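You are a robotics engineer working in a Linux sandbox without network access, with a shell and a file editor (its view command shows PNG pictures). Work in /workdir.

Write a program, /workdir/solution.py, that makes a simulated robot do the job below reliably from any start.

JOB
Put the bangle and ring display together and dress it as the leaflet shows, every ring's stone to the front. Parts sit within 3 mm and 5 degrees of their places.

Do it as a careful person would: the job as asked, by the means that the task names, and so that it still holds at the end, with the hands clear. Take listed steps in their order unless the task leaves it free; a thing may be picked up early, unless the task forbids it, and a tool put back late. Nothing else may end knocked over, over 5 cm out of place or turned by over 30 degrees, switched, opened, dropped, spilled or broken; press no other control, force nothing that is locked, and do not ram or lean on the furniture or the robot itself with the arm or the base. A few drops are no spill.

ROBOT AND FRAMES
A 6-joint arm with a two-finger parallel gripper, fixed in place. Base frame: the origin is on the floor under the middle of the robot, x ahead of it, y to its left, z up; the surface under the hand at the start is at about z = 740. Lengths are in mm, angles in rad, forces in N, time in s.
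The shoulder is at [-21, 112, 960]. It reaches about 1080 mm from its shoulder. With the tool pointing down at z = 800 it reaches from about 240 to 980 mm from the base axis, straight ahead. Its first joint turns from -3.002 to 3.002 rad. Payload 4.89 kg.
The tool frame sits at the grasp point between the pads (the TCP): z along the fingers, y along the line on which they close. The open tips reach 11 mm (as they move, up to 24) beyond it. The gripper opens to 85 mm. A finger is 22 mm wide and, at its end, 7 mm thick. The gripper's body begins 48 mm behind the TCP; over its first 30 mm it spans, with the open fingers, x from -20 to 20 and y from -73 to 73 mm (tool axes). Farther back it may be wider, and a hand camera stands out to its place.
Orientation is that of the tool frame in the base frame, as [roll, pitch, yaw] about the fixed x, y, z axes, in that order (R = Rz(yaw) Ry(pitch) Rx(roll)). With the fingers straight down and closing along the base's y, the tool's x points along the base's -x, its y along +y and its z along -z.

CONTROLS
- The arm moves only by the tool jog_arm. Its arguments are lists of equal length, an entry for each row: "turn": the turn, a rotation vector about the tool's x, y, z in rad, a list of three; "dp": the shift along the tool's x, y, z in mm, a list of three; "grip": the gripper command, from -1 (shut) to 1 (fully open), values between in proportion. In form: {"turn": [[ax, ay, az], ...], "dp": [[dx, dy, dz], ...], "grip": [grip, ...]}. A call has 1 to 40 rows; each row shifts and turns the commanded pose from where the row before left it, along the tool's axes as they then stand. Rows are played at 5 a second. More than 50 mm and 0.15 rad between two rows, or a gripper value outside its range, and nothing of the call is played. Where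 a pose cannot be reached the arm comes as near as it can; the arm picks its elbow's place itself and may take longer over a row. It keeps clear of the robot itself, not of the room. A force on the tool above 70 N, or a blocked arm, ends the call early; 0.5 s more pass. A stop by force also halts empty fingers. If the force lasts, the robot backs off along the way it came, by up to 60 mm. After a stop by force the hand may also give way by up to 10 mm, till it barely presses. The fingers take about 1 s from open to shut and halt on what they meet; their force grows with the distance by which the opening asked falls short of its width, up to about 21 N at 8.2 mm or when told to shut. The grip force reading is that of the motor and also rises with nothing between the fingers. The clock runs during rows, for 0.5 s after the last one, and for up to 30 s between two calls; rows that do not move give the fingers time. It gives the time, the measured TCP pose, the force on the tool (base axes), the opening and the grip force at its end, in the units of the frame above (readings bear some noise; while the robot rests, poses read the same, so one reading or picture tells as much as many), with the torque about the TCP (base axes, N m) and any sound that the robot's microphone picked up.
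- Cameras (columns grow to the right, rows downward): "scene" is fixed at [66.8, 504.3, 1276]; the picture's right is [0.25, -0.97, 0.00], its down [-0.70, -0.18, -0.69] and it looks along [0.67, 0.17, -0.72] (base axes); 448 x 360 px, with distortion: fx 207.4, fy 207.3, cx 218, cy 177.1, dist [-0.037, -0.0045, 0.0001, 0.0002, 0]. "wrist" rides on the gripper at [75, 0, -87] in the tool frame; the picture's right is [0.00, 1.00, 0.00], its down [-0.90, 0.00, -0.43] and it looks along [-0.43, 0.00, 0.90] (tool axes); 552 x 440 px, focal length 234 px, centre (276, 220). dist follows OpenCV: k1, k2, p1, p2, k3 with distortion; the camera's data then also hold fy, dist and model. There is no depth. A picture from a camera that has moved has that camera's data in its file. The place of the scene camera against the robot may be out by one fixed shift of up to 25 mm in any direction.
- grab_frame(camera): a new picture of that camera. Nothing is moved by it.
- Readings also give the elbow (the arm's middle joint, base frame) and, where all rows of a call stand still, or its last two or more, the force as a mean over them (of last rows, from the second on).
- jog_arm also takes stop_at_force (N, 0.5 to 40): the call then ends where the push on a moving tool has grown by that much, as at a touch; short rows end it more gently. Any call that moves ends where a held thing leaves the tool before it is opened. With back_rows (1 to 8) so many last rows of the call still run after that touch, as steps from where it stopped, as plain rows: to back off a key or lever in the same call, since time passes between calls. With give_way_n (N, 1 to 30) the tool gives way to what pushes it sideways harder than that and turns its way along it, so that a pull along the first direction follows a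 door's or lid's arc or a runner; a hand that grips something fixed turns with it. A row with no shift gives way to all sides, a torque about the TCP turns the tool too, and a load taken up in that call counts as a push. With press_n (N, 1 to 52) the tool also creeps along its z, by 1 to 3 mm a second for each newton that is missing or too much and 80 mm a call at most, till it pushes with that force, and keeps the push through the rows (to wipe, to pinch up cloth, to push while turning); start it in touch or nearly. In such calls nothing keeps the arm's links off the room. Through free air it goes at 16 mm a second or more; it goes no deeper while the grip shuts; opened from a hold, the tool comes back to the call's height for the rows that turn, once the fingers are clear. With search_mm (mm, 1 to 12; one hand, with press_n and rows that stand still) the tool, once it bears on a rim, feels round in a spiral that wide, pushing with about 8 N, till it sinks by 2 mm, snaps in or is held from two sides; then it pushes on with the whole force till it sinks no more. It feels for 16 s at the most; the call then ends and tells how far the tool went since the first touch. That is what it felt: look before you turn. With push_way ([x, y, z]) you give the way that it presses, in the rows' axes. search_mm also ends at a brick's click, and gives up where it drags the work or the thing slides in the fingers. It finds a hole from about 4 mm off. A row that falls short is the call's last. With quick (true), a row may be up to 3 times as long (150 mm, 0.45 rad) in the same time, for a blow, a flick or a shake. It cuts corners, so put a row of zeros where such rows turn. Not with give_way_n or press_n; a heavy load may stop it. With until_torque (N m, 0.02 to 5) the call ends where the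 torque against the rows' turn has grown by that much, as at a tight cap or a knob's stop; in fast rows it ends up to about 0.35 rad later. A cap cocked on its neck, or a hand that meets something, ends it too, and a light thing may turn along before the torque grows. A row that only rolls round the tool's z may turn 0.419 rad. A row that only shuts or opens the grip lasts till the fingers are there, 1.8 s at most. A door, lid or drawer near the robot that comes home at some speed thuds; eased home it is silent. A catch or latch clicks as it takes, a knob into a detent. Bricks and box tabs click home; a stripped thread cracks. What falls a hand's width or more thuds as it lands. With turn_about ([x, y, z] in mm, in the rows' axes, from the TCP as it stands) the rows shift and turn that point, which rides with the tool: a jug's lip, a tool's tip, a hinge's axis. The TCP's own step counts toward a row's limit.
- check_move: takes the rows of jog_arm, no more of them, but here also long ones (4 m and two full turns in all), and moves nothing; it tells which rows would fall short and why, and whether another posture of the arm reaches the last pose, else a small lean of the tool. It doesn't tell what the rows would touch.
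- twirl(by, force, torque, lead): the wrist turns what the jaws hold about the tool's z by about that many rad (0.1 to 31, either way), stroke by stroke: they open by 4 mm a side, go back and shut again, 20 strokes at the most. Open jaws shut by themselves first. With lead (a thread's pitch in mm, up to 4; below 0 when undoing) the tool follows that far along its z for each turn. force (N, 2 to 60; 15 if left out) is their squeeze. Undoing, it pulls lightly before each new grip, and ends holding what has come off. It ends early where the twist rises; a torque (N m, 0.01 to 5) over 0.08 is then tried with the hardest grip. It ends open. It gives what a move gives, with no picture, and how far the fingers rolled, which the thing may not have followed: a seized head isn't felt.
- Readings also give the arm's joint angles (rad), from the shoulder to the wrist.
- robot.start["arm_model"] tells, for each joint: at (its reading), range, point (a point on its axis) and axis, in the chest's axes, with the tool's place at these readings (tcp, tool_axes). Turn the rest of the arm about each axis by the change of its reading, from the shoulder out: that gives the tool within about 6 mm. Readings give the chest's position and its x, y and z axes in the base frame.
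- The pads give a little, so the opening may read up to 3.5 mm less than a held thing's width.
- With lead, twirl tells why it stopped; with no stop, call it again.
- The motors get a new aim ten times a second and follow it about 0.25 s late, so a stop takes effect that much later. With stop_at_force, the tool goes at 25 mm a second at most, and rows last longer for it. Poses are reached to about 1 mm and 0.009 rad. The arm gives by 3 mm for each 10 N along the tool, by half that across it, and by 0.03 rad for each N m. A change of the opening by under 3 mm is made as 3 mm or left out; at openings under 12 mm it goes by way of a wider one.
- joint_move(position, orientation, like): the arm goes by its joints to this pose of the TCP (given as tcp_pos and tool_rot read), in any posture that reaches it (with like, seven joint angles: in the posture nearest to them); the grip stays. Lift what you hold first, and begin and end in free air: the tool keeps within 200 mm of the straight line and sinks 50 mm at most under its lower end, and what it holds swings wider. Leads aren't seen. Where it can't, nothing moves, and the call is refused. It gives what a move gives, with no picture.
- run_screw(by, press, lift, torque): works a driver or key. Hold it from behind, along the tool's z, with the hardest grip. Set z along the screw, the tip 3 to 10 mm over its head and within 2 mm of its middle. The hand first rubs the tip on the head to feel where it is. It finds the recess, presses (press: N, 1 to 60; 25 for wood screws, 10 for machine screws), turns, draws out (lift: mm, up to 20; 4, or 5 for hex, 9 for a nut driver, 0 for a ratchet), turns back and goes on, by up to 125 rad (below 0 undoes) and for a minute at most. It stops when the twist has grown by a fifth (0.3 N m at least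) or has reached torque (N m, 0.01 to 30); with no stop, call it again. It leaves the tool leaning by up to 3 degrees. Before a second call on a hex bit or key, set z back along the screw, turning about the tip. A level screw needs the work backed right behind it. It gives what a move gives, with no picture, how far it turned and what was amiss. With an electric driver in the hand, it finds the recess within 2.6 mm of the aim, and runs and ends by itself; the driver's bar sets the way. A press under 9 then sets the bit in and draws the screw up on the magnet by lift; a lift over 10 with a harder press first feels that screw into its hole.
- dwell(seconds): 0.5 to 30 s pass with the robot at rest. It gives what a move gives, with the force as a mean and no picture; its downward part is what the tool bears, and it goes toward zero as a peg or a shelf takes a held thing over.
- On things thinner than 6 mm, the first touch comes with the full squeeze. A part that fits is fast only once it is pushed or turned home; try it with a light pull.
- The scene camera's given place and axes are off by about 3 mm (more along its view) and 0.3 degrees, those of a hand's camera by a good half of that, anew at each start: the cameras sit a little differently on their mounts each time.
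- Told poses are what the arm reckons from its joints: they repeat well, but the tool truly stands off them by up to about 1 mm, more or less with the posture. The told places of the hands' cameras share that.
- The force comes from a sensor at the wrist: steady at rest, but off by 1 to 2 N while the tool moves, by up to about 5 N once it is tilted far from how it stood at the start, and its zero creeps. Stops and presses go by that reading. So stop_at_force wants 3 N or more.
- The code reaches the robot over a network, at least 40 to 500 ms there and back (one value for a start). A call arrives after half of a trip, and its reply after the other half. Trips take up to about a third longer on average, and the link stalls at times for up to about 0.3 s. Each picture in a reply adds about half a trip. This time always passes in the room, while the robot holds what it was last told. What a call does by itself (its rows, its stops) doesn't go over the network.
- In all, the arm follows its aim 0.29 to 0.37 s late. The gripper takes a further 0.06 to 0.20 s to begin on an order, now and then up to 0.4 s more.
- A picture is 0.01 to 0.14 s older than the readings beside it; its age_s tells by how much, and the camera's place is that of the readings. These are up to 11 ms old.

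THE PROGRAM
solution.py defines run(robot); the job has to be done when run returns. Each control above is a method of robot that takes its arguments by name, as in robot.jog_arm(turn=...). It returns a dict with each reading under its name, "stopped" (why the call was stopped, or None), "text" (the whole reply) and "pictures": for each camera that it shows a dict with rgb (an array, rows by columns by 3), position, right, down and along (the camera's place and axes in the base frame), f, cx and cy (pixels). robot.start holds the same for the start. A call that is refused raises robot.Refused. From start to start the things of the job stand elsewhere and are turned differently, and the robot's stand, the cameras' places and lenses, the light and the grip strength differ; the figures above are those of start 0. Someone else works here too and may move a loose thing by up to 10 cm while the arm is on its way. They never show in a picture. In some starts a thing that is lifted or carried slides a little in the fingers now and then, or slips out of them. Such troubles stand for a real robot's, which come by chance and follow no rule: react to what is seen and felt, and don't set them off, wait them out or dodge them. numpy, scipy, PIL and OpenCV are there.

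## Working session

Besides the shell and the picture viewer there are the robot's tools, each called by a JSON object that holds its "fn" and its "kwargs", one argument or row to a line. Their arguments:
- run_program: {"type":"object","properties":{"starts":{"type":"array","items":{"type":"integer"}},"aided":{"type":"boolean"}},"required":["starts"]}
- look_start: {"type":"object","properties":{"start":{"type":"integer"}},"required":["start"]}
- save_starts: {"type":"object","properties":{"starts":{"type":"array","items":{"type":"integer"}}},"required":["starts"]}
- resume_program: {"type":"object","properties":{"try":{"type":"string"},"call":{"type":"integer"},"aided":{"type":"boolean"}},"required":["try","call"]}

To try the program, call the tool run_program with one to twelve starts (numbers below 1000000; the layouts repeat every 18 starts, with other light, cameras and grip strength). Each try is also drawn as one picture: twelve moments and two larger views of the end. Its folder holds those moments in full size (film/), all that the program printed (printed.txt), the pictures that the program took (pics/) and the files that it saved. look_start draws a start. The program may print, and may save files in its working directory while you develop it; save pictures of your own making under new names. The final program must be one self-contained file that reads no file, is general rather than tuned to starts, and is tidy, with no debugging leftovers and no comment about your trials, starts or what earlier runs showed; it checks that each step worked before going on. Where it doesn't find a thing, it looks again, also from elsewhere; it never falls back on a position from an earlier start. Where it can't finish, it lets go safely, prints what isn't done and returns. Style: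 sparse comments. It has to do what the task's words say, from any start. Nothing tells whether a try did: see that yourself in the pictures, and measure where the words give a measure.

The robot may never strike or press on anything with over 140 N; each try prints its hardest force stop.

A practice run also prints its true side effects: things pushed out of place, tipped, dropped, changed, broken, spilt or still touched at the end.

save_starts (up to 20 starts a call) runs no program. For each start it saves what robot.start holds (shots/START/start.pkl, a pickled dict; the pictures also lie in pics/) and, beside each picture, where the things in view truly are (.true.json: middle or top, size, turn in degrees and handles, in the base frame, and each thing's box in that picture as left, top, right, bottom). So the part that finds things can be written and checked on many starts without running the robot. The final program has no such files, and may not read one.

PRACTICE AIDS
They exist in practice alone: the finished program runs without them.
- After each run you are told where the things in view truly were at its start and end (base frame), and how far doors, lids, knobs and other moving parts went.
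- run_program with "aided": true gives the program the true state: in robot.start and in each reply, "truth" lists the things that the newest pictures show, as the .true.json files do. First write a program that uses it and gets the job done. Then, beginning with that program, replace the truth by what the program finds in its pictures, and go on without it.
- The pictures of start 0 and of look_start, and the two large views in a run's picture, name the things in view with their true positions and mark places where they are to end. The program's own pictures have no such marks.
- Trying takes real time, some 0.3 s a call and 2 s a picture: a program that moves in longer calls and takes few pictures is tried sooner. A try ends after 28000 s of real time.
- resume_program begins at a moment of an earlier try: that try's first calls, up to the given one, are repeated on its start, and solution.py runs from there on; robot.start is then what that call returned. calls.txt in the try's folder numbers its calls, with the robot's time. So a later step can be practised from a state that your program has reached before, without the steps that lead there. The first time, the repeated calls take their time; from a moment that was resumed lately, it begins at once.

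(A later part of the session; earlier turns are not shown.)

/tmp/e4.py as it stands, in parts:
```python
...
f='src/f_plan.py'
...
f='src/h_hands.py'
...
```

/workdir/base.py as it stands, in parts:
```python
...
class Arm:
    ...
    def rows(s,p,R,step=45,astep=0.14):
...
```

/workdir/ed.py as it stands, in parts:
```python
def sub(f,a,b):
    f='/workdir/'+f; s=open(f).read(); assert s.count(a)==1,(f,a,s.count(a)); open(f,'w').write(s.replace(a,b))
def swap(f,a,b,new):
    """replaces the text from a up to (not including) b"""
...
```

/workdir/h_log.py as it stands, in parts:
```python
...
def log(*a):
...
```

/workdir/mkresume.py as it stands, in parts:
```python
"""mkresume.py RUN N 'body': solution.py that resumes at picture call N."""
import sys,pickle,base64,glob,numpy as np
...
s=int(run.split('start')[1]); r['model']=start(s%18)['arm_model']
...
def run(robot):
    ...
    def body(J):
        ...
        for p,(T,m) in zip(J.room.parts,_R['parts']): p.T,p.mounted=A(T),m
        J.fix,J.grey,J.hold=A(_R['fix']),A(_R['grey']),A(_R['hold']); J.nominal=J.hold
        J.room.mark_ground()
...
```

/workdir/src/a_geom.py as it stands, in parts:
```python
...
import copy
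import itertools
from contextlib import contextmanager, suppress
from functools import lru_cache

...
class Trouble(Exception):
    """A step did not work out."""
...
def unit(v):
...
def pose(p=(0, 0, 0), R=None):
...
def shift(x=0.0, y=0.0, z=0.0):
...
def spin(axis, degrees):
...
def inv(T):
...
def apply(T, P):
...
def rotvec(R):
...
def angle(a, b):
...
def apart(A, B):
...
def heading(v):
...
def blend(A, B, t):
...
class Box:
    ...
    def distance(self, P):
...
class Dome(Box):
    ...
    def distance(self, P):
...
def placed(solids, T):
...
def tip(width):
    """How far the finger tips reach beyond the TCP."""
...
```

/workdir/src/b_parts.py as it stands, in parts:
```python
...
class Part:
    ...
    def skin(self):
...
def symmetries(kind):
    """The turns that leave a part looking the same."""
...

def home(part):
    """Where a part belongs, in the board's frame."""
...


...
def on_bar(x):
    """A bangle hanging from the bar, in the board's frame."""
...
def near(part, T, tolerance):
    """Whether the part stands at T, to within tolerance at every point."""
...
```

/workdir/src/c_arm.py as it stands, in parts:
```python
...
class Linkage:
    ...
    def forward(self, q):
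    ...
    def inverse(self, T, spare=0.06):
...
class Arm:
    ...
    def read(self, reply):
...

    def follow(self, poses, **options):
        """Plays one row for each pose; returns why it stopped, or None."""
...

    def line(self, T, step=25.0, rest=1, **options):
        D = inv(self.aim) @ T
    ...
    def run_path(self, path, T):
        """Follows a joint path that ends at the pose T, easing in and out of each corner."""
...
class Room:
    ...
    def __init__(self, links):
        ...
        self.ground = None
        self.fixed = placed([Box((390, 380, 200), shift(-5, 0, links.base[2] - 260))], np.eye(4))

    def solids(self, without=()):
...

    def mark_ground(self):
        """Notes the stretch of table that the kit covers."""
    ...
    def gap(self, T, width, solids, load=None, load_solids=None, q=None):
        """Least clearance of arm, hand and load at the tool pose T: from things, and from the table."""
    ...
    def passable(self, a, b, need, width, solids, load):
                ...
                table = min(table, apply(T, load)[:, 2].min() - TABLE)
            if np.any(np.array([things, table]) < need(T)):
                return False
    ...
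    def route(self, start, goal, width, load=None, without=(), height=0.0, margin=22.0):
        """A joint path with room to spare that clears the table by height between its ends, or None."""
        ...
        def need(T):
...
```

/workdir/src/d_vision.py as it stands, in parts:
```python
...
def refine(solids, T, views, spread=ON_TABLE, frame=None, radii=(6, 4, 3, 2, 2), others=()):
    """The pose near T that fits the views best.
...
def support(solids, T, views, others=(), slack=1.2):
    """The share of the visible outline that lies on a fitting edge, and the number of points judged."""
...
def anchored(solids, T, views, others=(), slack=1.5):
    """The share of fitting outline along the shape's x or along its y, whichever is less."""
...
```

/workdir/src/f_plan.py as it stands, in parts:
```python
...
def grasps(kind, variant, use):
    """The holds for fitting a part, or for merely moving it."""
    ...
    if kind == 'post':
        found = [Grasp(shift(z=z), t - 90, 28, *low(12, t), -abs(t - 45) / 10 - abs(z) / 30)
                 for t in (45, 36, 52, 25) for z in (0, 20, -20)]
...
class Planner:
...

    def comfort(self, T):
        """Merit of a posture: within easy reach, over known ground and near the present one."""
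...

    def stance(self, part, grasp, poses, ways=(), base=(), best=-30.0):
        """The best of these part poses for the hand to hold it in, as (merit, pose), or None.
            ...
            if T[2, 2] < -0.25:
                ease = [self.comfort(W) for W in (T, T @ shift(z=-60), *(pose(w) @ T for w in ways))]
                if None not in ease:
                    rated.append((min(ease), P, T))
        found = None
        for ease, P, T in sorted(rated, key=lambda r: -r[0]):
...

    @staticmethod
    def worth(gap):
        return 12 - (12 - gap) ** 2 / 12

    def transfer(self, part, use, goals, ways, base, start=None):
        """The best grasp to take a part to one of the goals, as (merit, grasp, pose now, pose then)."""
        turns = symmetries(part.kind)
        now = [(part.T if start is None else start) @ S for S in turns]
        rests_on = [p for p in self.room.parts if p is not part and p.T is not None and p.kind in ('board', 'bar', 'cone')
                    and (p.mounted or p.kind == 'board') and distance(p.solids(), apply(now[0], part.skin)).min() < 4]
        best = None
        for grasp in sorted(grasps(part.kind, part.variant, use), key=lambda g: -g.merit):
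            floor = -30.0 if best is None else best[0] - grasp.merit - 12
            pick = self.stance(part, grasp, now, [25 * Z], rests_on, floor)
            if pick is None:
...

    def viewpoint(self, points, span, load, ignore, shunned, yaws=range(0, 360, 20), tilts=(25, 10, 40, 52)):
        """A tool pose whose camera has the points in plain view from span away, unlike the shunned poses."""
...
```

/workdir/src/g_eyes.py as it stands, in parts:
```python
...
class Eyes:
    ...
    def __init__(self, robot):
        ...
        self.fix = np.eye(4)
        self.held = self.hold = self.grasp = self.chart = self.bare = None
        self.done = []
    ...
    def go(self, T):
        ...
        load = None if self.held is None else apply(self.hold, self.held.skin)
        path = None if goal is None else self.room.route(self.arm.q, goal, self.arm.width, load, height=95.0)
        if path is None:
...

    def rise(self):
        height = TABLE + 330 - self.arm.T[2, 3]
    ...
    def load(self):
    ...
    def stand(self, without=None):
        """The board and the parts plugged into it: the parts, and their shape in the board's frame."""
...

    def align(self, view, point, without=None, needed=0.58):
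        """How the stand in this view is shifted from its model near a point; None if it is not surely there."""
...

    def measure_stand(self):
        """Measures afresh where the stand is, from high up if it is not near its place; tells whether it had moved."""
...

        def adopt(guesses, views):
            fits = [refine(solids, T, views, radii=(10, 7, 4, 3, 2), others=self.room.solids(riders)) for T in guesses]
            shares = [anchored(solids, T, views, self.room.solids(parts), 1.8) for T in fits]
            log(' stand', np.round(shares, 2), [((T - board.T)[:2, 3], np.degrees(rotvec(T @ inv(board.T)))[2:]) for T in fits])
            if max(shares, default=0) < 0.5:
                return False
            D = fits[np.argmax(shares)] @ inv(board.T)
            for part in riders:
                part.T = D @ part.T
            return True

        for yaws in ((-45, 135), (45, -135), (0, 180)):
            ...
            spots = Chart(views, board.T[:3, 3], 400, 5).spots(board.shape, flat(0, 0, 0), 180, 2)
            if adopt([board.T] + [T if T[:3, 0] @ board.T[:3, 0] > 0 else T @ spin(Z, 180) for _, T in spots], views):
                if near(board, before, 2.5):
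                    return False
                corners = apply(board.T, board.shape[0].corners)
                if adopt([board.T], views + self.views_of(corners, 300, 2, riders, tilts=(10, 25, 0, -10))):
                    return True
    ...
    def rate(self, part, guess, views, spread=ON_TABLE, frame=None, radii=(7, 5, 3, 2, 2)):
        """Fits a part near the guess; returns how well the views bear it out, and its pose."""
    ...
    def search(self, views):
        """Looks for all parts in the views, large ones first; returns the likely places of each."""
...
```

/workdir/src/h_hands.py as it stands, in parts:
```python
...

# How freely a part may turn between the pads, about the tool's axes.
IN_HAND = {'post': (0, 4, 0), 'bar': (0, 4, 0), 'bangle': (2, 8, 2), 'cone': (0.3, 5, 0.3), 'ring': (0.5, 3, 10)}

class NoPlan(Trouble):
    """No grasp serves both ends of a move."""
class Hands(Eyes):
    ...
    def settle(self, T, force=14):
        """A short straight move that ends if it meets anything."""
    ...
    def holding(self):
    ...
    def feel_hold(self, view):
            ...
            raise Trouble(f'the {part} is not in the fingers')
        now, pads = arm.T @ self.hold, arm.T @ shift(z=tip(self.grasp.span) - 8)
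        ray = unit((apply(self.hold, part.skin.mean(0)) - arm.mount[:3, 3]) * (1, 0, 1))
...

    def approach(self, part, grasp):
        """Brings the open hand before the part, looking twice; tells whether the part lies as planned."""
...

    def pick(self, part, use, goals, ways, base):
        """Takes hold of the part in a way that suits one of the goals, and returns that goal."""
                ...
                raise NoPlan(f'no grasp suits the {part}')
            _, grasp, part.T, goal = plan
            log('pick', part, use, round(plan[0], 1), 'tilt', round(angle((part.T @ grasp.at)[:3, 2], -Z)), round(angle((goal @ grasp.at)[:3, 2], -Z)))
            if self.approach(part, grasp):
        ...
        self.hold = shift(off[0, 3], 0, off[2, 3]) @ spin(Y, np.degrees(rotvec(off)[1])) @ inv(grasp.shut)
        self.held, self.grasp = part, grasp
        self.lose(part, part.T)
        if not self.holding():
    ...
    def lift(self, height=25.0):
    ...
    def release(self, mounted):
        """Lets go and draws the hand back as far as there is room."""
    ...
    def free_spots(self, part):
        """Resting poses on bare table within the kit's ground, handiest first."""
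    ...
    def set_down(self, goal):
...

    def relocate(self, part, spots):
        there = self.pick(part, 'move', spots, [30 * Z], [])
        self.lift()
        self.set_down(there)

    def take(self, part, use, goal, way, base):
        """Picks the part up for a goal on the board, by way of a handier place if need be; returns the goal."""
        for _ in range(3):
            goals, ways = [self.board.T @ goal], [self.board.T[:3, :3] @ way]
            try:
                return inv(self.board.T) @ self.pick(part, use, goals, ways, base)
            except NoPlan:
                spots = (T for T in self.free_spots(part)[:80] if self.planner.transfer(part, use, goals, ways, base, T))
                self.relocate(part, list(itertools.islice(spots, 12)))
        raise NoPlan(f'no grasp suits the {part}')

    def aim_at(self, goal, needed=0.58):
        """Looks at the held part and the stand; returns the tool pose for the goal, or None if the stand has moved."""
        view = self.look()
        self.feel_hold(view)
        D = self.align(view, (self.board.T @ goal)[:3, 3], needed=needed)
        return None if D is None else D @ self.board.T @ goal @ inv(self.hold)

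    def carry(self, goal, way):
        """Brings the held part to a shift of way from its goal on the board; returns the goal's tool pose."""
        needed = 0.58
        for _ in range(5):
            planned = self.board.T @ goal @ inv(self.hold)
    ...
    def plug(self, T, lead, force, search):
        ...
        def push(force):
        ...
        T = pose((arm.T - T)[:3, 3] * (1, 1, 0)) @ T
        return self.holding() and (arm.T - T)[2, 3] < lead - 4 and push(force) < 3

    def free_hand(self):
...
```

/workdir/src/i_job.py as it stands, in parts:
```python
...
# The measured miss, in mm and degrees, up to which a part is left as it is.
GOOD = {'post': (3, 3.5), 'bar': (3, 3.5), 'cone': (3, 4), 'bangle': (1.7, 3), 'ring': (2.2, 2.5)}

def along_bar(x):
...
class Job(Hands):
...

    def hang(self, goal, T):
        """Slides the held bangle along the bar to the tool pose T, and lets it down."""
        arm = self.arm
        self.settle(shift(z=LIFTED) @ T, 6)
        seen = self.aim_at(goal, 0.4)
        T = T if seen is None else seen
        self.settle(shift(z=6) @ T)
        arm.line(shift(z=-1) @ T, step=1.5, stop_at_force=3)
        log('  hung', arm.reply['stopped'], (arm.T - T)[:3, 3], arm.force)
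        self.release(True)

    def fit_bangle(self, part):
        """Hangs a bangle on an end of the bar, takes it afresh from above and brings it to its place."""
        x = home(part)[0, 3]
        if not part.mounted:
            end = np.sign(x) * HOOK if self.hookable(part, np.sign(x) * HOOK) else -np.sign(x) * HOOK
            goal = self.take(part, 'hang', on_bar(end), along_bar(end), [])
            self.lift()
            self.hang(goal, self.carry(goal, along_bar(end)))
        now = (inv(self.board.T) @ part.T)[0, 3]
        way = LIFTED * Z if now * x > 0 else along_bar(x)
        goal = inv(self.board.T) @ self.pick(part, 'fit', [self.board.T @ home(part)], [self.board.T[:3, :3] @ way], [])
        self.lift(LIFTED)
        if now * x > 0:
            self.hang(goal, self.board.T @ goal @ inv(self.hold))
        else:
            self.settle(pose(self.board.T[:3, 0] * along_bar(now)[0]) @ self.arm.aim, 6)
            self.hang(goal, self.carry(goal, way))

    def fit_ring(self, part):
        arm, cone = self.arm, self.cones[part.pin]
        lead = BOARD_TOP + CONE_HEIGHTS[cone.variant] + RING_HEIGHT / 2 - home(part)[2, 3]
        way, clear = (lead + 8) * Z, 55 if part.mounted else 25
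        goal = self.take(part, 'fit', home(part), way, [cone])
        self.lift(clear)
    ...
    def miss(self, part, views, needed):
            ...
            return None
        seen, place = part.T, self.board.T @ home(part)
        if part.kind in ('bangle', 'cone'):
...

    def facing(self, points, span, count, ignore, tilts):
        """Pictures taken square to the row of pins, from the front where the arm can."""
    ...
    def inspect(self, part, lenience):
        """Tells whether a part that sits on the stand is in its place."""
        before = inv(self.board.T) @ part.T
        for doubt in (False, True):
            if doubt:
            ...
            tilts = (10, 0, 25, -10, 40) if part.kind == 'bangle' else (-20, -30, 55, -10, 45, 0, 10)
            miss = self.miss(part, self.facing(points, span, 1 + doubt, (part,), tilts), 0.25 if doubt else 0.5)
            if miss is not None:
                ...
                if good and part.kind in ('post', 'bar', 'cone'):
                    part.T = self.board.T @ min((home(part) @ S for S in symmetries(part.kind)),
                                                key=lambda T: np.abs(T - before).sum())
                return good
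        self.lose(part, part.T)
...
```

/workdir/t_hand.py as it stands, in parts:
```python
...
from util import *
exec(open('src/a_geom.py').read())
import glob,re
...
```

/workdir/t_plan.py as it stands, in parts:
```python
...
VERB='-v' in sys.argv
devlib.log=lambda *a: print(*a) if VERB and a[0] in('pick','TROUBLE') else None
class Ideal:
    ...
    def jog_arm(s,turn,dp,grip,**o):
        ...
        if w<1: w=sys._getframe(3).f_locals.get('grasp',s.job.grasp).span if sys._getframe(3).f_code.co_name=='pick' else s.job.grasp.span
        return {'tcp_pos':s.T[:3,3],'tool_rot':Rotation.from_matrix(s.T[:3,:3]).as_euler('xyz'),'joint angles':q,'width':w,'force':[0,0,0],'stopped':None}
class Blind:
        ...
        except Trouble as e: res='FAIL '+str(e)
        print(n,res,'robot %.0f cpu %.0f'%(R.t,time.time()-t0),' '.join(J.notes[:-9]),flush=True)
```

```bash
cd /workdir && cp -r src src_old3 && cat > /tmp/e1.py <<'EOF'
import sys; sys.path.insert(0,'/workdir')
from ed import *
sub('src/a_geom.py','import itertools\n','import itertools\nimport re\n')
swap('src/c_arm.py','    def follow(self','    def line(self','''    def rows(self, poses):
        steps = [inv(a) @ b for a, b in zip([self.aim] + poses, poses)]
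        return {'turn': [rotvec(s).tolist() for s in steps], 'dp': [s[:3, 3].tolist() for s in steps],
                'grip': [self.grip] * len(steps)}

    def follow(self, poses, **options):
        """Plays one row for each pose; returns why it stopped, or None."""
        for i in range(0, len(poses), 40):
            chunk = poses[i:i + 40]
            stopped = self.read(self.robot.jog_arm(**self.rows(chunk), **options))
            if not stopped and 'out of reach' in self.reply['text']:
                stopped = 'a pose is out of reach'
            self.aim = self.T if stopped or 'press_n' in options else chunk[-1]
            if stopped:
                return stopped
        if np.linalg.norm(self.force) < 8:
            self.aim = blend(self.aim, self.T, 0.15 if apart(self.aim, self.T) < 4 else 1.0)
        return None

    def refused(self, path):
        """The first posture of a joint path that the robot's own body rules out, or None."""
        shares = np.linspace(0, 1, 36 // (len(path) - 1) + 1)[1:]
        postures = [a + (b - a) * t for a, b in zip(path, path[1:]) for t in shares]
        if any(q[1] < -0.15 or q[2] > 2.2 for q in postures):
            with suppress(self.robot.Refused):
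                reply = self.robot.check_move(**self.rows([self.links.forward(q) for q in postures]))
                row = re.search(r'fall short: row (\\d+)', reply['text'])
                return postures[int(row.group(1)) - 1] if row else None
        return None

''')
sub('src/c_arm.py','''        self.fixed = placed([Box((390, 380, 200), shift(-5, 0, links.base[2] - 260))], np.eye(4))
''','''        self.barred = []
        plinth, mast = Box((390, 380, 200), shift(-5, 0, -260)), Box((60, 200, 900), shift(-200, 0, 290))
        self.fixed = placed([plinth, mast], shift(z=links.base[2]))
''')
sub('src/c_arm.py','''    def mark_ground(self):''','''    @staticmethod
    def unlike(a, b):
        return np.linalg.norm((a - b) * (1, 1, 1, 0.4, 0.4, 0.2))

    def bar(self, q, now):
        """Rules out the postures round q, but not the present one."""
        self.barred.append((q, min(0.25, 0.8 * self.unlike(q, now))))

    def allows(self, q):
        return q is not None and all(self.unlike(q, centre) > radius for centre, radius in self.barred)

    def mark_ground(self):''')
sub('src/c_arm.py','''            if np.any(np.array([things, table]) < need(T)):''','''            if np.any(np.array([things, table]) < need(T)) or not self.allows(q):''')
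swap('src/g_eyes.py','        path = None if goal is None','    def rise(self)','''        for _ in range(6):
            path = self.room.allows(goal) and self.room.route(self.arm.q, goal, self.arm.width, load, height=95.0)
            if not path:
                break
            refused = self.arm.refused(path)
            if refused is None:
                stopped = self.arm.run_path(path, T)
                if stopped:
                    raise Trouble(f'the arm was stopped: {stopped}')
                return
            log('BARRED', refused)
            self.room.bar(refused, self.arm.q)
        raise Trouble('there is no free way for the arm')

''')
swap('src/f_plan.py','    def comfort(self, T)','    def stance(self','''    def comfort(self, *poses):
        """Merit of poses taken in one go: within easy reach, over known ground and near the present posture."""
        postures = [self.links.inverse(T) for T in poses]
        if not all(self.room.allows(q) and q[2] > 0.12 for q in postures) or np.ptp(np.array(postures)[:, 5]) > 1.5:
            return None
        strays = [self.room.stray(np.array([T[:3, 3] - 240 * T[:3, 2], apply(T, (80, 0, -97))])) for T in poses]
        return -max(10 * max(0.6 - q[2], 0) + 8 * max(abs(q[5]) - 2.7, 0) + 8 * max(abs(np.cos(q[4])) - 0.75, 0)
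                    + 10 * max(-0.15 - q[1], 0) + stray / 12 + 0.25 * abs(q[5] - self.arm.q[5])
                    for q, stray in zip(postures, strays))

''')
sub('src/f_plan.py','''                ease = [self.comfort(W) for W in (T, T @ shift(z=-60), *(pose(w) @ T for w in ways))]
                if None not in ease:
                    rated.append((min(ease), P, T))
''','''                ease = self.comfort(T, T @ shift(z=-60), *(pose(w) @ T for w in ways))
                if ease is not None:
                    rated.append((ease, P, T))
''')
sub('src/f_plan.py','''    def viewpoint(self''','''    def slide(self, part, goal, rise):
        """Like transfer, for a bangle that is lifted by rise and shifted along the bar without being turned."""
        way, turns = (goal - part.T)[:3, 3], symmetries(part.kind)
        ways = [rise * Z, way / 2 + rise * Z, way + rise * Z, way]
        plans = [(found[0] + grasp.merit, grasp, found[1]) for grasp in grasps(part.kind, part.variant, 'fit')
                 for found in [self.stance(part, grasp, [part.T @ S for S in turns], ways)] if found]
        if not plans:
            return None
        merit, grasp, now = max(plans, key=lambda plan: plan[0])
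        return merit, grasp, now, most_like(now, goal, part.kind)

    def viewpoint(self''')
sub('src/f_plan.py','''-abs(t - 45) / 10 - abs(z) / 30)''','''-((t - 45) / 8) ** 2 - abs(z) / 30)''')
sub('src/b_parts.py','''def home(part):''','''def most_like(T, place, kind):
    """Of the poses that a part of this kind can have at a place, the one turned most like T."""
    return max((place @ S for S in symmetries(kind)), key=lambda P: np.sum(P[:3, :3] * T[:3, :3]))


def home(part):''')
# align / measure_stand
swap('src/g_eyes.py','    def align(self','    def measure_stand(self)','''    def align(self, view, point, without=None, needed=0.55):
        """How the stand is shifted from its model near a point; None if the view does not show it surely there.

        One view is about as exact as the model, so the two are averaged.
        """
        parts, solids = self.stand(without)
        others = self.room.solids(parts) + self.load()
        T = refine(solids, self.board.T, [view], (2, 2, 1, 0.2, 0.2, 0.3), pose(point), (6, 4, 3, 2), others)
        D, share = T @ inv(self.board.T), anchored(solids, T, [view], others)
        log(' align', round(share, 2), apply(D, point) - point, np.degrees(rotvec(D))[2:])
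        if share < needed or np.linalg.norm(apply(D, point) - point) > 4:
            return None
        return blend(pose(point), D @ pose(point), 0.5) @ pose(-point)

''')
sub('src/g_eyes.py','''        def adopt(guesses, views):
            fits =''','''        def adopt(T):
            D = T @ inv(board.T)
            for part in riders:
                part.T = D @ part.T

        def fit(guesses, views):
            fits =''')
sub('src/g_eyes.py','''            if max(shares, default=0) < 0.5:
                return False
            D = fits[np.argmax(shares)] @ inv(board.T)
            for part in riders:
                part.T = D @ part.T
            return True
''','''            if max(shares) >= 0.5:
                adopt(fits[np.argmax(shares)])
            return max(shares) >= 0.5
''')
sub('src/g_eyes.py','''            if adopt([board.T] + [T if''','''            if fit([board.T] + [T if''')
sub('src/g_eyes.py','''                if near(board, before, 2.5):
                    return False''','''                if near(board, before, 2.5):
                    adopt(before)
                    return False''')
sub('src/g_eyes.py','''                if adopt([board.T], views +''','''                if fit([board.T], views +''')
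sub('src/g_eyes.py','self.held = self.hold = self.grasp =','self.held = self.hold = self.sure_hold = self.grasp =')

# hands
swap('src/h_hands.py','# How freely a part may turn','class NoPlan','''# How freely a part that slides may turn between the pads, about the tool's axes.
IN_HAND = {'post': (0, 4, 0), 'bar': (0, 4, 0), 'bangle': (2, 8, 2), 'cone': (0.3, 5, 0.3), 'ring': (0.5, 3, 10)}


''')
swap('src/h_hands.py','        now, pads = arm.T @ self.hold','    def approach(self','''        now, pads = arm.T @ self.sure_hold, arm.T @ shift(z=tip(self.grasp.span) - 8)
        others = self.room.solids()
        expected = support(part.shape, now, [view], others)[1]

        def fit(guess, ways):
            T = self.rate(part, guess, [view], np.array(ways), pads)[1]
            share, count = support(part.shape, T, [view], others)
            sunk = distance(others, apply(T, part.skin)).min() < -3
            return (not sunk) * share * count / max(count, expected, 12), T

        # One view tells depth badly, so a part counts as slid or tilted only if it then fits clearly better.
        ray = unit((apply(self.sure_hold, part.skin.mean(0)) - arm.mount[:3, 3]) * (1, 0, 1))
        steady = [(0, 0.6, 0, 0, 0, 0), (*np.cross(Y, ray), 0, 0, 0)]
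        if part.kind == 'ring':
            steady.append((0, 0, 0, *10 * self.sure_hold[:3, 2]))
        free = np.diag((3, 0.6, 3, *IN_HAND[part.kind]))
        fits = [fit(now, steady), fit(now, free)]
        if max(share for share, _ in fits) < 0.6:
            slides = [pads @ shift(x, 0, z) @ spin(Y, turn) @ inv(pads) @ now
                      for x, z, turn in itertools.product(range(-15, 16, 5), range(-25, 21, 5), range(-24, 25, 12))]
            slides.sort(key=lambda T: -support(part.shape, T, [view], others, 2.5)[0])
            fits.append(max((fit(T, free) for T in slides[:4]), key=lambda found: found[0]))
        best = int(np.argmax([share - cost for (share, _), cost in zip(fits, (0, 0.2, 0.25))]))
        share, T = fits[best]
        log(' hold', part, 'w', arm.width, best, np.round([f[0] for f in fits], 2), (inv(pads) @ T @ inv(now) @ pads)[:3, 3], np.degrees(rotvec(inv(pads) @ T @ inv(now) @ pads)))
        if share > 0.45:
            self.hold = inv(arm.T) @ T
            if best:
                self.sure_hold = self.hold

''')
swap('src/h_hands.py','    def pick(self','            _, grasp, part.T, goal = plan','''    def pick(self, part, planning):
        """Takes hold of the part as planning() proposes, and returns the goal that goes with that grasp."""
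        arm = self.arm
        for _ in range(4):
            plan = planning()
            if plan is None:
                raise NoPlan(f'no grasp suits the {part}')
''')
sub('src/h_hands.py',"log('pick', part, use, round","log('pick', part, round")
sub('src/h_hands.py','''        self.held, self.grasp = part, grasp
''','''        self.held, self.grasp, self.sure_hold = part, grasp, self.hold
''')
swap('src/h_hands.py','    def relocate(self','    def aim_at(self','''    def relocate(self, part, spots):
        there = self.pick(part, lambda: self.planner.transfer(part, 'move', spots, [30 * Z], []))
        self.lift()
        self.set_down(there)

    def take(self, part, use, goal, way, base):
        """Picks the part up for a goal on the board, by way of a handier place if need be; returns the goal."""
        def planning(start=None):
            return self.planner.transfer(part, use, [self.board.T @ goal], [self.board.T[:3, :3] @ way], base, start)

        def merit(start=None):
            plan = planning(start)
            return -60.0 if plan is None else plan[0]

        direct = merit()
        if direct < (0 if part.mounted else 14):
            rated = ((merit(T), T) for T in self.free_spots(part)[:80])
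            better = list(itertools.islice((spot for spot in rated if spot[0] > direct + 6), 24))
            top = max((gain for gain, _ in better), default=0)
            log(' take', part, round(direct, 1), len(better), round(top, 1))
            with suppress(NoPlan):
                self.relocate(part, [T for gain, T in better if gain > top - 2.5][:12])
        return inv(self.board.T) @ self.pick(part, planning)

''')
sub('src/h_hands.py','def aim_at(self, goal, needed=0.58)','def aim_at(self, goal, needed)')
sub('src/h_hands.py','''        needed = 0.58
''','''        needed = 0.4 if self.held.kind in ('bangle', 'post') else 0.55
''')
sub('src/h_hands.py','''        return self.holding() and (arm.T - T)[2, 3] < lead - 4 and push(force) < 3
''','''        seated = self.holding() and (arm.T - T)[2, 3] < lead - 4 and push(force) < 3
        arm.line(arm.T)
        return seated
''')
# job
swap('src/i_job.py','    def hang(self','    def fit_ring(self','''    def hang(self, goal, T):
        """Slides the held bangle along the bar to the tool pose T, and lets it down."""
        part, arm = self.held, self.arm
        self.settle(shift(z=LIFTED) @ T, 6)
        seen = self.aim_at(goal, 0.35)
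        if seen is not None and apart(seen, T) < 6:
            T = seen
        self.settle(shift(z=6) @ T)
        arm.line(shift(z=-1) @ T, step=1.5, stop_at_force=3)
        log('  hung', bool(arm.reply['stopped']), (arm.T - T)[:3, 3], arm.force)
        self.release(True)
        part.T = self.board.T @ goal

    def fit_bangle(self, part):
        """Hangs a bangle on an end of the bar, takes it afresh from above and brings it to its place."""
        x = home(part)[0, 3]
        if not part.mounted:
            end = np.sign(x) * HOOK if self.hookable(part, np.sign(x) * HOOK) else -np.sign(x) * HOOK
            goal = self.take(part, 'hang', on_bar(end), along_bar(end), [])
            self.lift()
            self.hang(goal, self.carry(goal, along_bar(end)))
        now, place, axes = (inv(self.board.T) @ part.T)[0, 3], self.board.T @ home(part), self.board.T[:3, :3]
        if now * x > 0:
            goal = self.pick(part, lambda: self.planner.slide(part, place, LIFTED))
            self.lift(LIFTED)
            self.hang(inv(self.board.T) @ goal, goal @ inv(self.hold))
        else:
            goal = inv(self.board.T) @ self.pick(
                part, lambda: self.planner.transfer(part, 'fit', [place], [axes @ along_bar(x)], [], off=axes @ along_bar(now)))
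            self.lift(LIFTED)
            self.settle(pose(axes[:, 0] * along_bar(now)[0]) @ self.arm.aim, 6)
            self.hang(goal, self.carry(goal, along_bar(x)))

''')
sub('src/f_plan.py','''    def transfer(self, part, use, goals, ways, base, start=None):
        """The best grasp to take a part to one of the goals, as (merit, grasp, pose now, pose then)."""''','''    def transfer(self, part, use, goals, ways, base, start=None, off=25 * Z):
        """The best grasp to take a part off and to one of the goals, as (merit, grasp, pose now, pose then)."""''')
sub('src/f_plan.py','pick = self.stance(part, grasp, now, [25 * Z], rests_on, floor)','pick = self.stance(part, grasp, now, [off], rests_on, floor)')
swap('src/i_job.py',"        seen, place = part.T, self.board.T @ home(part)","    def facing(self",'''        seen, place = part.T, most_like(part.T, self.board.T @ home(part), part.kind)
        off = (seen - place)[:3, 3]
        if len(aligned) == 1 and part.kind != 'bangle':
            # One view tells depth badly.
            ray = unit((seen - aligned[0].camera)[:3, 3])
            off = off - 0.7 * (off @ ray) * ray
        round_part = part.kind in ('bangle', 'cone')
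        turn = angle(seen[:3, 2], place[:3, 2]) if round_part else np.degrees(np.linalg.norm(rotvec(inv(place) @ seen)))
        log(' MISS', part, (inv(self.board.T) @ seen - home(part))[:3, 3], round(np.linalg.norm(off), 1), round(turn, 1))
        return np.array([np.linalg.norm(off), turn])

''')
sub('src/i_job.py','''        before = inv(self.board.T) @ part.T
        for doubt''','''        for doubt''')
sub('src/i_job.py','''                    part.T = self.board.T @ min((home(part) @ S for S in symmetries(part.kind)),
                                                key=lambda T: np.abs(T - before).sum())
''','''                    part.T = most_like(part.T, self.board.T @ home(part), part.kind)
''')
sub('src/i_job.py',"0.25 if doubt else 0.5)","0.25 if doubt else 0.45)")
sub('src/i_job.py',"'bangle': (1.7, 3)","'bangle': (2.1, 3)")
sub('t_plan.py',"'stopped':None}","'stopped':None,'text':''}\n    def check_move(s,**k): s.job.notes.append('chk'); return {'text':''}")
sub('t_plan.py',"devlib.log=lambda *a: print(*a) if VERB and a[0] in('pick','TROUBLE') else None","MER=[]\ndef _log(*a):\n    if a[0]=='pick': MER.append('%s:%d'%(a[1].kind[:2],a[2]))\n    if a[0] in(' take','TROUBLE') or VERB and a[0]=='pick': print(*a)\ndevlib.log=_log")
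sub('t_plan.py',"' '.join(J.notes[:-9]),flush=True)","[x for x in J.notes if 'RELOC' in x],J.notes.count('chk'),' '.join(MER),flush=True); MER.clear()")
sub('mkresume.py','J.nominal=J.hold','J.sure_hold=J.hold')
EOF
python /tmp/e1.py && (python t_plan.py 0 1 2 3 4 5 6 7 8 > /tmp/p1.txt 2>&1 & python t_plan.py 9 10 11 12 13 14 15 16 17 > /tmp/p2.txt 2>&1; wait; cat /tmp/p1.txt /tmp/p2.txt)
```

```text
 take post 5.5 24 23.8
red bangle: there is no free way for the arm
TROUBLE red bangle there is no free way for the arm
red bangle: there is no free way for the arm
TROUBLE red bangle there is no free way for the arm
red bangle: there is no free way for the arm
TROUBLE red bangle there is no free way for the arm
red bangle: there is no free way for the arm
TROUBLE red bangle there is no free way for the arm
red bangle: there is no free way for the arm
TROUBLE red bangle there is no free way for the arm
red bangle: there is no free way for the arm
TROUBLE red bangle there is no free way for the arm
red bangle: there is no free way for the arm
TROUBLE red bangle there is no free way for the arm
red bangle: there is no free way for the arm
TROUBLE red bangle there is no free way for the arm
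red bangle: there is no free way for the arm
TROUBLE red bangle there is no free way for the arm
red bangle: there is no free way for the arm
TROUBLE red bangle there is no free way for the arm
red bangle: there is no free way for the arm
TROUBLE red bangle there is no free way for the arm
red bangle: there is no free way for the arm
TROUBLE red bangle there is no free way for the arm
0 FAIL the red bangle could not be put in its place robot 508 cpu 96 ['RELOC post', 'RELOC red bangle', 'RELOC red bangle', 'RELOC red bangle', 'RELOC red bangle', 'RELOC red bangle', 'RELOC red bangle', 'RELOC red bangle', 'RELOC red bangle', 'RELOC red bangle', 'RELOC red bangle', 'RELOC red bangle'] 13 po:21 po:23 ba:23 ba:22 ba:11 ba:22 ba:22 ba:22 ba:22 ba:22 ba:22 ba:22 ba:22 ba:22 ba:22 ba:22 ba:22
1 ok robot 802 cpu 21 [] 16 po:23 ba:22 ba:23 ba:11 ba:23 ba:11 ba:23 ba:11 ba:23 ba:11 co:23 co:23 co:23 co:23 co:23 ri:21 ri:18 ri:23 ri:18 ri:21
2 ok robot 806 cpu 22 [] 36 po:23 ba:23 ba:23 ba:11 ba:23 ba:11 ba:23 ba:11 ba:23 ba:11 co:23 co:23 co:23 co:23 co:23 ri:21 ri:18 ri:23 ri:18 ri:20
3 ok robot 808 cpu 19 [] 30 po:23 ba:23 ba:23 ba:11 ba:23 ba:11 ba:23 ba:11 ba:23 ba:11 co:23 co:22 co:23 co:23 co:23 ri:18 ri:18 ri:21 ri:18 ri:21
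 take bar -60.0 24 23.5
4 ok robot 881 cpu 23 ['RELOC purple ring', 'RELOC bar'] 0 ri:23 po:22 ba:21 ba:22 ba:23 ba:11 ba:22 ba:11 ba:22 ba:11 ba:22 ba:11 co:23 co:23 co:22 co:23 co:23 ri:15 ri:18 ri:23 ri:18 ri:19
gilt bangle: there is no free way for the arm
TROUBLE gilt bangle there is no free way for the arm
gilt bangle: there is no free way for the arm
TROUBLE gilt bangle there is no free way for the arm
gilt bangle: there is no free way for the arm
TROUBLE gilt bangle there is no free way for the arm
gilt bangle: there is no free way for the arm
TROUBLE gilt bangle there is no free way for the arm
gilt bangle: there is no free way for the arm
TROUBLE gilt bangle there is no free way for the arm
gilt bangle: there is no free way for the arm
TROUBLE gilt bangle there is no free way for the arm
gilt bangle: there is no free way for the arm
TROUBLE gilt bangle there is no free way for the arm
gilt bangle: there is no free way for the arm
TROUBLE gilt bangle there is no free way for the arm
gilt bangle: there is no free way for the arm
TROUBLE gilt bangle there is no free way for the arm
gilt bangle: there is no free way for the arm
TROUBLE gilt bangle there is no free way for the arm
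gilt bangle: there is no free way for the arm
TROUBLE gilt bangle there is no free way for the arm
gilt bangle: there is no free way for the arm
TROUBLE gilt bangle there is no free way for the arm
5 FAIL the gilt bangle could not be put in its place robot 400 cpu 121 ['RELOC gilt bangle', 'RELOC gilt bangle', 'RELOC gilt bangle', 'RELOC gilt bangle', 'RELOC gilt bangle', 'RELOC gilt bangle', 'RELOC gilt bangle', 'RELOC gilt bangle', 'RELOC gilt bangle', 'RELOC gilt bangle', 'RELOC gilt bangle'] 2 po:23 ba:23 ba:16 ba:16 ba:16 ba:16 ba:16 ba:16 ba:16 ba:16 ba:16 ba:16 ba:16 ba:16
6 ok robot 807 cpu 24 [] 2 po:23 ba:18 ba:23 ba:11 ba:23 ba:11 ba:22 ba:11 ba:23 ba:11 co:23 co:23 co:23 co:23 co:23 ri:21 ri:18 ri:23 ri:18 ri:17
 take blue ring 10.0 24 18.4
7 ok robot 859 cpu 36 ['RELOC blue ring'] 24 po:23 ba:23 ba:23 ba:12 ba:22 ba:11 ba:23 ba:12 ba:22 ba:11 co:23 co:23 co:23 co:23 co:22 ri:20 ri:23 ri:18 ri:23 ri:17 ri:16
 take bar -60.0 24 23.7
8 ok robot 847 cpu 20 ['RELOC bar'] 9 po:22 ba:19 ba:22 ba:23 ba:24 ba:23 ba:12 ba:23 ba:24 ba:23 ba:12 co:23 co:23 co:23 co:23 co:22 ri:21 ri:17 ri:23 ri:18 ri:21
9 ok robot 802 cpu 22 [] 22 po:23 ba:23 ba:23 ba:11 ba:23 ba:11 ba:22 ba:11 ba:23 ba:11 co:23 co:23 co:23 co:23 co:23 ri:21 ri:18 ri:15 ri:18 ri:21
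 take pink ring 10.0 24 19.9
10 FAIL there is no free way for the arm robot 840 cpu 36 ['RELOC pink ring'] 33 po:23 ba:23 ba:23 ba:12 ba:20 ba:11 ba:23 ba:12 ba:20 ba:11 co:23 co:23 co:23 co:23 co:23 ri:21 ri:17 ri:22 ri:18 ri:22 ri:19
 take bar -60.0 24 23.6
11 ok robot 878 cpu 22 ['RELOC bar'] 4 po:23 ba:21 ba:23 ba:23 ba:11 ba:17 ba:11 ba:22 ba:11 ba:17 ba:12 co:22 co:22 co:23 co:22 co:23 ri:17 ri:15 ri:18 ri:15 ri:18
 take bar -60.0 9 21.0
 take purple ring 12.6 24 21.8
 take pink ring 11.6 24 18.4
12 ok robot 953 cpu 45 ['RELOC bar', 'RELOC purple ring', 'RELOC pink ring'] 3 po:23 ba:15 ba:21 ba:22 ba:11 ba:23 ba:11 ba:22 ba:11 ba:23 ba:11 co:23 co:23 co:16 co:22 co:22 ri:18 ri:16 ri:15 ri:21 ri:17 ri:21 ri:16
 take post -60.0 24 23.7
 take bar -60.0 24 22.0
gilt bangle: there is no free way for the arm
TROUBLE gilt bangle there is no free way for the arm
gilt bangle: there is no free way for the arm
TROUBLE gilt bangle there is no free way for the arm
gilt bangle: there is no free way for the arm
TROUBLE gilt bangle there is no free way for the arm
gilt bangle: there is no free way for the arm
TROUBLE gilt bangle there is no free way for the arm
gilt bangle: there is no free way for the arm
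TROUBLE gilt bangle there is no free way for the arm
gilt bangle: there is no free way for the arm
TROUBLE gilt bangle there is no free way for the arm
gilt bangle: there is no free way for the arm
TROUBLE gilt bangle there is no free way for the arm
gilt bangle: there is no free way for the arm
TROUBLE gilt bangle there is no free way for the arm
gilt bangle: there is no free way for the arm
TROUBLE gilt bangle there is no free way for the arm
gilt bangle: there is no free way for the arm
TROUBLE gilt bangle there is no free way for the arm
gilt bangle: there is no free way for the arm
TROUBLE gilt bangle there is no free way for the arm
gilt bangle: there is no free way for the arm
TROUBLE gilt bangle there is no free way for the arm
13 FAIL the gilt bangle could not be put in its place robot 457 cpu 100 ['RELOC post', 'RELOC bar', 'RELOC gilt bangle', 'RELOC gilt bangle', 'RELOC gilt bangle', 'RELOC gilt bangle', 'RELOC gilt bangle', 'RELOC gilt bangle', 'RELOC gilt bangle', 'RELOC gilt bangle', 'RELOC gilt bangle', 'RELOC gilt bangle', 'RELOC gilt bangle'] 2 po:21 po:23 ba:20 ba:20 ba:23 ba:23 ba:23 ba:23 ba:23 ba:23 ba:23 ba:23 ba:23 ba:23 ba:23 ba:23
 take bar -60.0 24 23.6
14 ok robot 876 cpu 26 ['RELOC bar'] 16 po:23 ba:21 ba:23 ba:23 ba:23 ba:23 ba:11 ba:23 ba:23 ba:23 ba:12 co:23 co:23 co:23 co:23 co:23 ri:19 ri:14 ri:23 ri:18 ri:19
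15 ok robot 832 cpu 18 [] 5 po:23 ba:21 ba:23 ba:11 ba:22 ba:11 ba:22 ba:11 ba:23 ba:11 co:23 co:23 co:23 co:23 co:23 ri:21 ri:17 ri:19 ri:18 ri:18
16 ok robot 819 cpu 20 [] 26 po:23 ba:23 ba:23 ba:11 ba:22 ba:12 ba:23 ba:12 ba:23 ba:12 co:23 co:23 co:23 co:23 co:23 ri:21 ri:17 ri:23 ri:18 ri:21
 take pink ring 11.1 24 22.0
17 ok robot 862 cpu 27 ['RELOC medium cone', 'RELOC pink ring'] 6 co:8 po:23 ba:21 ba:22 ba:11 ba:23 ba:11 ba:22 ba:11 ba:23 ba:11 co:23 co:23 co:23 co:23 co:23 ri:21 ri:18 ri:16 ri:18 ri:22 ri:21
```

```bash
cd /workdir && cat > /tmp/d1.py <<'EOF'
import sys; sys.path.insert(0,'/workdir')
from t_plan import *
class D2(Dry):
    def go(s,T):
        try: Dry.go(s,T)
        except Trouble:
            g=s.arm.links.inverse(T,0); load=None if s.held is None else apply(s.hold,s.held.skin)
            print('from',s.arm.q.round(2).tolist(),s.arm.T[:3,3],'to',None if g is None else g.round(2).tolist(),T[:3,3],'board',s.board.T[:2,3],heading(s.board.T[:3,0]))
            for q in (s.arm.q,g):
                W=s.arm.links.forward(q); print('  gaps',[np.round(s.room.gap(W,s.arm.width,so,load,q=q),1) for so in (s.room.solids(),s.room.fixed[1:],s.room.fixed[:1],[])])
            s.room.fixed=s.room.fixed[:1]
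            p=s.room.route(s.arm.q,g,s.arm.width,load,height=95.); print(' nomast',None if p is None else [x.round(2).tolist() for x in p])
            raise SystemExit
for n in (0,5,10,13):
    R=Ideal(n); J=R.job=D2(R); J.n=n; J.notes=[]
    try: J.build()
    except SystemExit: pass
EOF
python /tmp/d1.py 2>&1 | grep -v take; cat runs/015_start0/printed.txt | head -40; cat runs/014_start0/printed.txt | head -30
```

```text
from [0.03, 0.92, 1.51, 2.63, 0.72, 1.83] [772.5 339.1 784.6] to [1.05, 0.06, 2.73, 3.43, 2.17, -0.08] [241.7 311.8 914.9] board [330. 456.] -138.0
  gaps [array([34. , 26.5]), array([54. , 26.5]), array([54. , 26.5]), array([54. , 26.5])]
  gaps [array([ 16.9, 136.8]), array([ 16.9, 136.8]), array([ 16.9, 136.8]), array([ 16.9, 136.8])]
 nomast [[0.03, 0.92, 1.51, 2.63, 0.72, 1.83], [-0.1, 0.66, 1.74, 2.47, 0.89, 1.32], [-0.1, 0.58, 1.72, 2.37, 0.89, 1.32], [0.81, -0.64, 2.67, 2.71, 1.83, -0.34], [1.05, 0.06, 2.73, 3.43, 2.17, -0.08]]
from [0.51, 0.8, 2.03, 3.42, 2.26, -2.38] [604.5 278.8 784.6] to [1.42, 0.19, 2.77, 3.53, 2.44, -0.12] [157.6 309.1 914.3] board [292. 414.] 56.0
  gaps [array([30.6, 26.5]), array([49.5, 26.5]), array([49.5, 26.5]), array([49.5, 26.5])]
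  gaps [array([  3.3, 130. ]), array([  3.3, 130. ]), array([  3.3, 130. ]), array([  3.3, 130. ])]
 nomast [[0.51, 0.8, 2.03, 3.42, 2.26, -2.38], [0.41, 0.48, 2.31, 3.26, 2.1, -2.71], [0.41, 0.35, 2.3, 3.12, 2.1, -2.71], [1.29, -0.61, 2.72, 2.72, 2.18, -0.3], [1.42, 0.19, 2.77, 3.53, 2.44, -0.12]]
from [0.74, -0.14, 2.56, 2.5, 1.91, 1.34] [255.9 253.  866.2] to [0.74, -0.46, 2.16, 1.78, 1.91, 1.34] [ 255.9  253.  1070. ] board [357. 320.] -125.00000000000001
  gaps [array([ 23.2, 100.7]), array([ 26.2, 100.7]), array([ 54. , 100.7]), array([ 54. , 100.7])]
  gaps [array([-69.7, 146. ]), array([-69.7, 146. ]), array([ 54., 146.]), array([ 54., 146.])]
 nomast [[0.74, -0.14, 2.56, 2.5, 1.91, 1.34], [0.74, -0.46, 2.16, 1.78, 1.91, 1.34]]
from [0.02, 0.91, 1.59, 3.04, 0.96, 2.38] [809.4 289.7 784.9] to [0.27, 0.04, 2.72, 3.47, 1.19, -0.41] [371.8 317.1 914.3] board [446. 470.] -133.0
  gaps [array([44.9, 26.5]), array([54. , 26.5]), array([54. , 26.5]), array([54. , 26.5])]
  gaps [array([ 17.1, 146. ]), array([ 19.7, 146. ]), array([ 19.7, 146. ]), array([ 19.7, 146. ])]
 nomast [[0.02, 0.91, 1.59, 3.04, 0.96, 2.38], [-0.1, 0.69, 1.85, 3.24, 0.73, 2.29], [0.05, -0.44, 2.6, 2.7, 1.03, -0.79], [0.27, 0.04, 2.72, 3.47, 1.19, -0.41]]
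{'stopped': None, 'text': 'every row is in reach', 'every row is in reach': '', 'truth': [{'name': 'display board', 'centre': [330.0, 456.0, 761.0], 'size': [300.0, 170.0, 43.0], 'yaw': -138.0, 'tilt': 0, 'foot_top_z': [740.0, 783.0]}, {'name': 'square post', 'centre': [317.0, 760.0, 754.0], 'size': [28.0, 28.0, 164.0], 'yaw': 48.0, 'tilt': 90, 'foot_top_z': [740.0, 768.0]}, {'name': 'bangle bar', 'centre': [393.0, 778.0, 763.0], 'size': [256.0, 46.0, 46.0], 'yaw': -46.0, 'tilt': 0, 'foot_top_z': [740.0, 786.0]}, {'name': 'jade bangle', 'centre': [552.0, 451.0, 747.0], 'size': [74.0, 74.0, 15.0], 'yaw': -50.0, 'tilt': 0, 'foot_top_z': [740.0, 755.0]}, {'name': 'gilt bangle', 'centre': [711.0, 245.0, 747.0], 'size': [74.0, 74.0, 15.0], 'yaw': -64.0, 'tilt': 0, 'foot_top_z': [740.0, 755.0]}, {'name': 'carnelian bangle', 'centre': [773.0, 343.0, 747.0], 'size': [74.0, 74.0, 15.0], 'yaw': -38.0, 'tilt': 0, 'foot_top_z': [740.0, 755.0]}, {'name': 'lapis bangle', 'centre': [677.0, 413.0, 747.0], 'size': [74.0, 74.0, 15.0], 'yaw': -65.0, 'tilt': 0, 'foot_top_z': [740.0, 755.0]}, {'name': 'short ring cone', 'centre': [227.0, 537.0, 766.0], 'size': [30.0, 31.0, 52.0], 'yaw': -99.0, 'tilt': 0, 'foot_top_z': [740.0, 792.0]}, {'name': 'orange enamel ring', 'centre': [535.0, 131.0, 744.0], 'size': [23.0, 31.0, 9.0], 'yaw': -37.0, 'tilt': 0, 'foot_top_z': [740.0, 749.0]}, {'name': 'medium ring cone', 'centre': [258.0, 602.0, 774.0], 'size': [30.0, 31.0, 68.0], 'yaw': -91.0, 'tilt': 0, 'foot_top_z': [740.0, 808.0]}, {'name': 'blue enamel ring', 'centre': [520.0, 317.0, 744.0], 'size': [23.0, 31.0, 9.0], 'yaw': -106.0, 'tilt': 0, 'foot_top_z': [740.0, 749.0]}, {'name': 'tall ring cone', 'centre': [234.0, 752.0, 782.0], 'size': [30.0, 31.0, 84.0], 'yaw': -119.0, 'tilt': 0, 'foot_top_z':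 [740.0, 824.0]}, {'name': 'purple enamel ring', 'centre': [623.0, 526.0, 744.0], 'size': [23.0, 31.0, 9.0], 'yaw': 27.0, 'tilt': 0, 'foot_top_z': [740.0, 749.0]}, {'name': 'medium ring cone', 'centre': [520.0, 773.0, 774.0], 'size': [30.0, 31.0, 68.0], 'yaw': 103.0, 'tilt': 0, 'foot_top_z': [740.0, 808.0]}, {'name': 'green enamel ring', 'centre': [586.0, 356.0, 744.0], 'size': [23.0, 31.0, 9.0], 'yaw': -25.0, 'tilt': 0, 'foot_top_z': [740.0, 749.0]}, {'name': 'short ring cone', 'centre': [565.0, 613.0, 766.0], 'size': [30.0, 31.0, 52.0], 'yaw': -18.0, 'tilt': 0, 'foot_top_z': [740.0, 792.0]}]}
{'stopped': None, 'text': 'every row is in reach', 'every row is in reach': '', 'truth': [{'name': 'display board', 'centre': [330.0, 456.0, 761.0], 'size': [300.0, 170.0, 43.0], 'yaw': -138.0, 'tilt': 0, 'foot_top_z': [740.0, 783.0]}, {'name': 'square post', 'centre': [317.0, 760.0, 754.0], 'size': [28.0, 28.0, 164.0], 'yaw': 48.0, 'tilt': 90, 'foot_top_z': [740.0, 768.0]}, {'name': 'bangle bar', 'centre': [393.0, 778.0, 763.0], 'size': [256.0, 46.0, 46.0], 'yaw': -46.0, 'tilt': 0, 'foot_top_z': [740.0, 786.0]}, {'name': 'jade bangle', 'centre': [552.0, 451.0, 747.0], 'size': [74.0, 74.0, 15.0], 'yaw': -50.0, 'tilt': 0, 'foot_top_z': [740.0, 755.0]}, {'name': 'gilt bangle', 'centre': [711.0, 245.0, 747.0], 'size': [74.0, 74.0, 15.0], 'yaw': -64.0, 'tilt': 0, 'foot_top_z': [740.0, 755.0]}, {'name': 'carnelian bangle', 'centre': [773.0, 343.0, 747.0], 'size': [74.0, 74.0, 15.0], 'yaw': -38.0, 'tilt': 0, 'foot_top_z': [740.0, 755.0]}, {'name': 'lapis bangle', 'centre': [677.0, 413.0, 747.0], 'size': [74.0, 74.0, 15.0], 'yaw': -65.0, 'tilt': 0, 'foot_top_z': [740.0, 755.0]}, {'name': 'short ring cone', 'centre': [227.0, 537.0, 766.0], 'size': [30.0, 31.0, 52.0], 'yaw': -99.0, 'tilt':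 0, 'foot_top_z': [740.0, 792.0]}, {'name': 'orange enamel ring', 'centre': [535.0, 131.0, 744.0], 'size': [23.0, 31.0, 9.0], 'yaw': -37.0, 'tilt': 0, 'foot_top_z': [740.0, 749.0]}, {'name': 'medium ring cone', 'centre': [258.0, 602.0, 774.0], 'size': [30.0, 31.0, 68.0], 'yaw': -91.0, 'tilt': 0, 'foot_top_z': [740.0, 808.0]}, {'name': 'blue enamel ring', 'centre': [520.0, 317.0, 744.0], 'size': [23.0, 31.0, 9.0], 'yaw': -106.0, 'tilt': 0, 'foot_top_z': [740.0, 749.0]}, {'name': 'tall ring cone', 'centre': [234.0, 752.0, 782.0], 'size': [30.0, 31.0, 84.0], 'yaw': -119.0, 'tilt': 0, 'foot_top_z': [740.0, 824.0]}, {'name': 'purple enamel ring', 'centre': [623.0, 526.0, 744.0], 'size': [23.0, 31.0, 9.0], 'yaw': 27.0, 'tilt': 0, 'foot_top_z': [740.0, 749.0]}, {'name': 'medium ring cone', 'centre': [520.0, 773.0, 774.0], 'size': [30.0, 31.0, 68.0], 'yaw': 103.0, 'tilt': 0, 'foot_top_z': [740.0, 808.0]}, {'name': 'green enamel ring', 'centre': [586.0, 356.0, 744.0], 'size': [23.0, 31.0, 9.0], 'yaw': -25.0, 'tilt': 0, 'foot_top_z': [740.0, 749.0]}, {'name': 'short ring cone', 'centre': [565.0, 613.0, 766.0], 'size': [30.0, 31.0, 52.0], 'yaw': -18.0, 'tilt': 0, 'foot_top_z': [740.0, 792.0]}]}
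[array([0.04, 0.92, 1.57, 2.82, 0.75, 2.02]), array([-0.09,  0.65,  1.81,  2.61,  0.9 ,  1.48]), array([-0.09,  0.57,  1.79,  2.52,  0.9 ,  1.48]), array([ 0.81, -0.64,  2.67,  2.7 ,  1.83, -0.34]), array([ 1.05,  0.06,  2.73,  3.42,  2.17, -0.08])]
time_s: 507.5 | tcp_pos: [312.7, 325.9, 1002.7] | tool_rot: [-3.112, 0.564, -2.595] | force: [0.3, 0.6, -0.3] | torque: [-0.08, 0.06, -0.06] | width: 75.6 | grip_force: 20.2 | joint angles: [0.625, -0.368, 0.0, 2.484, 2.676, 1.642, 0.066] | elbow: [-67.9, -83.9, 1356.1] | out of reach, approached as far as the arm can: row 30 (row 30: the arm would meet the robot's body; short by 13.0 mm and 0.07 rad) | joints allow a turn about the too aim [772.8 339.  785.1]
 for s in steps],
                                           ^^^^^^^^^^^^^^^^^^^^^^^^^^^^^^^^^^^^^^
                                           grip=[self.grip] * len(steps), **options))
                                           ^^^^^^^^^^^^^^^^^^^^^^^^^^^^^^^^^^^^^^^^^
  File "solution.py", line 1962, in call
    r = getattr(self._r, name)(**k)
           ~~~~~~~~~~~~^^
Refused: row 1 steps farther than a row can; nothing moved
```

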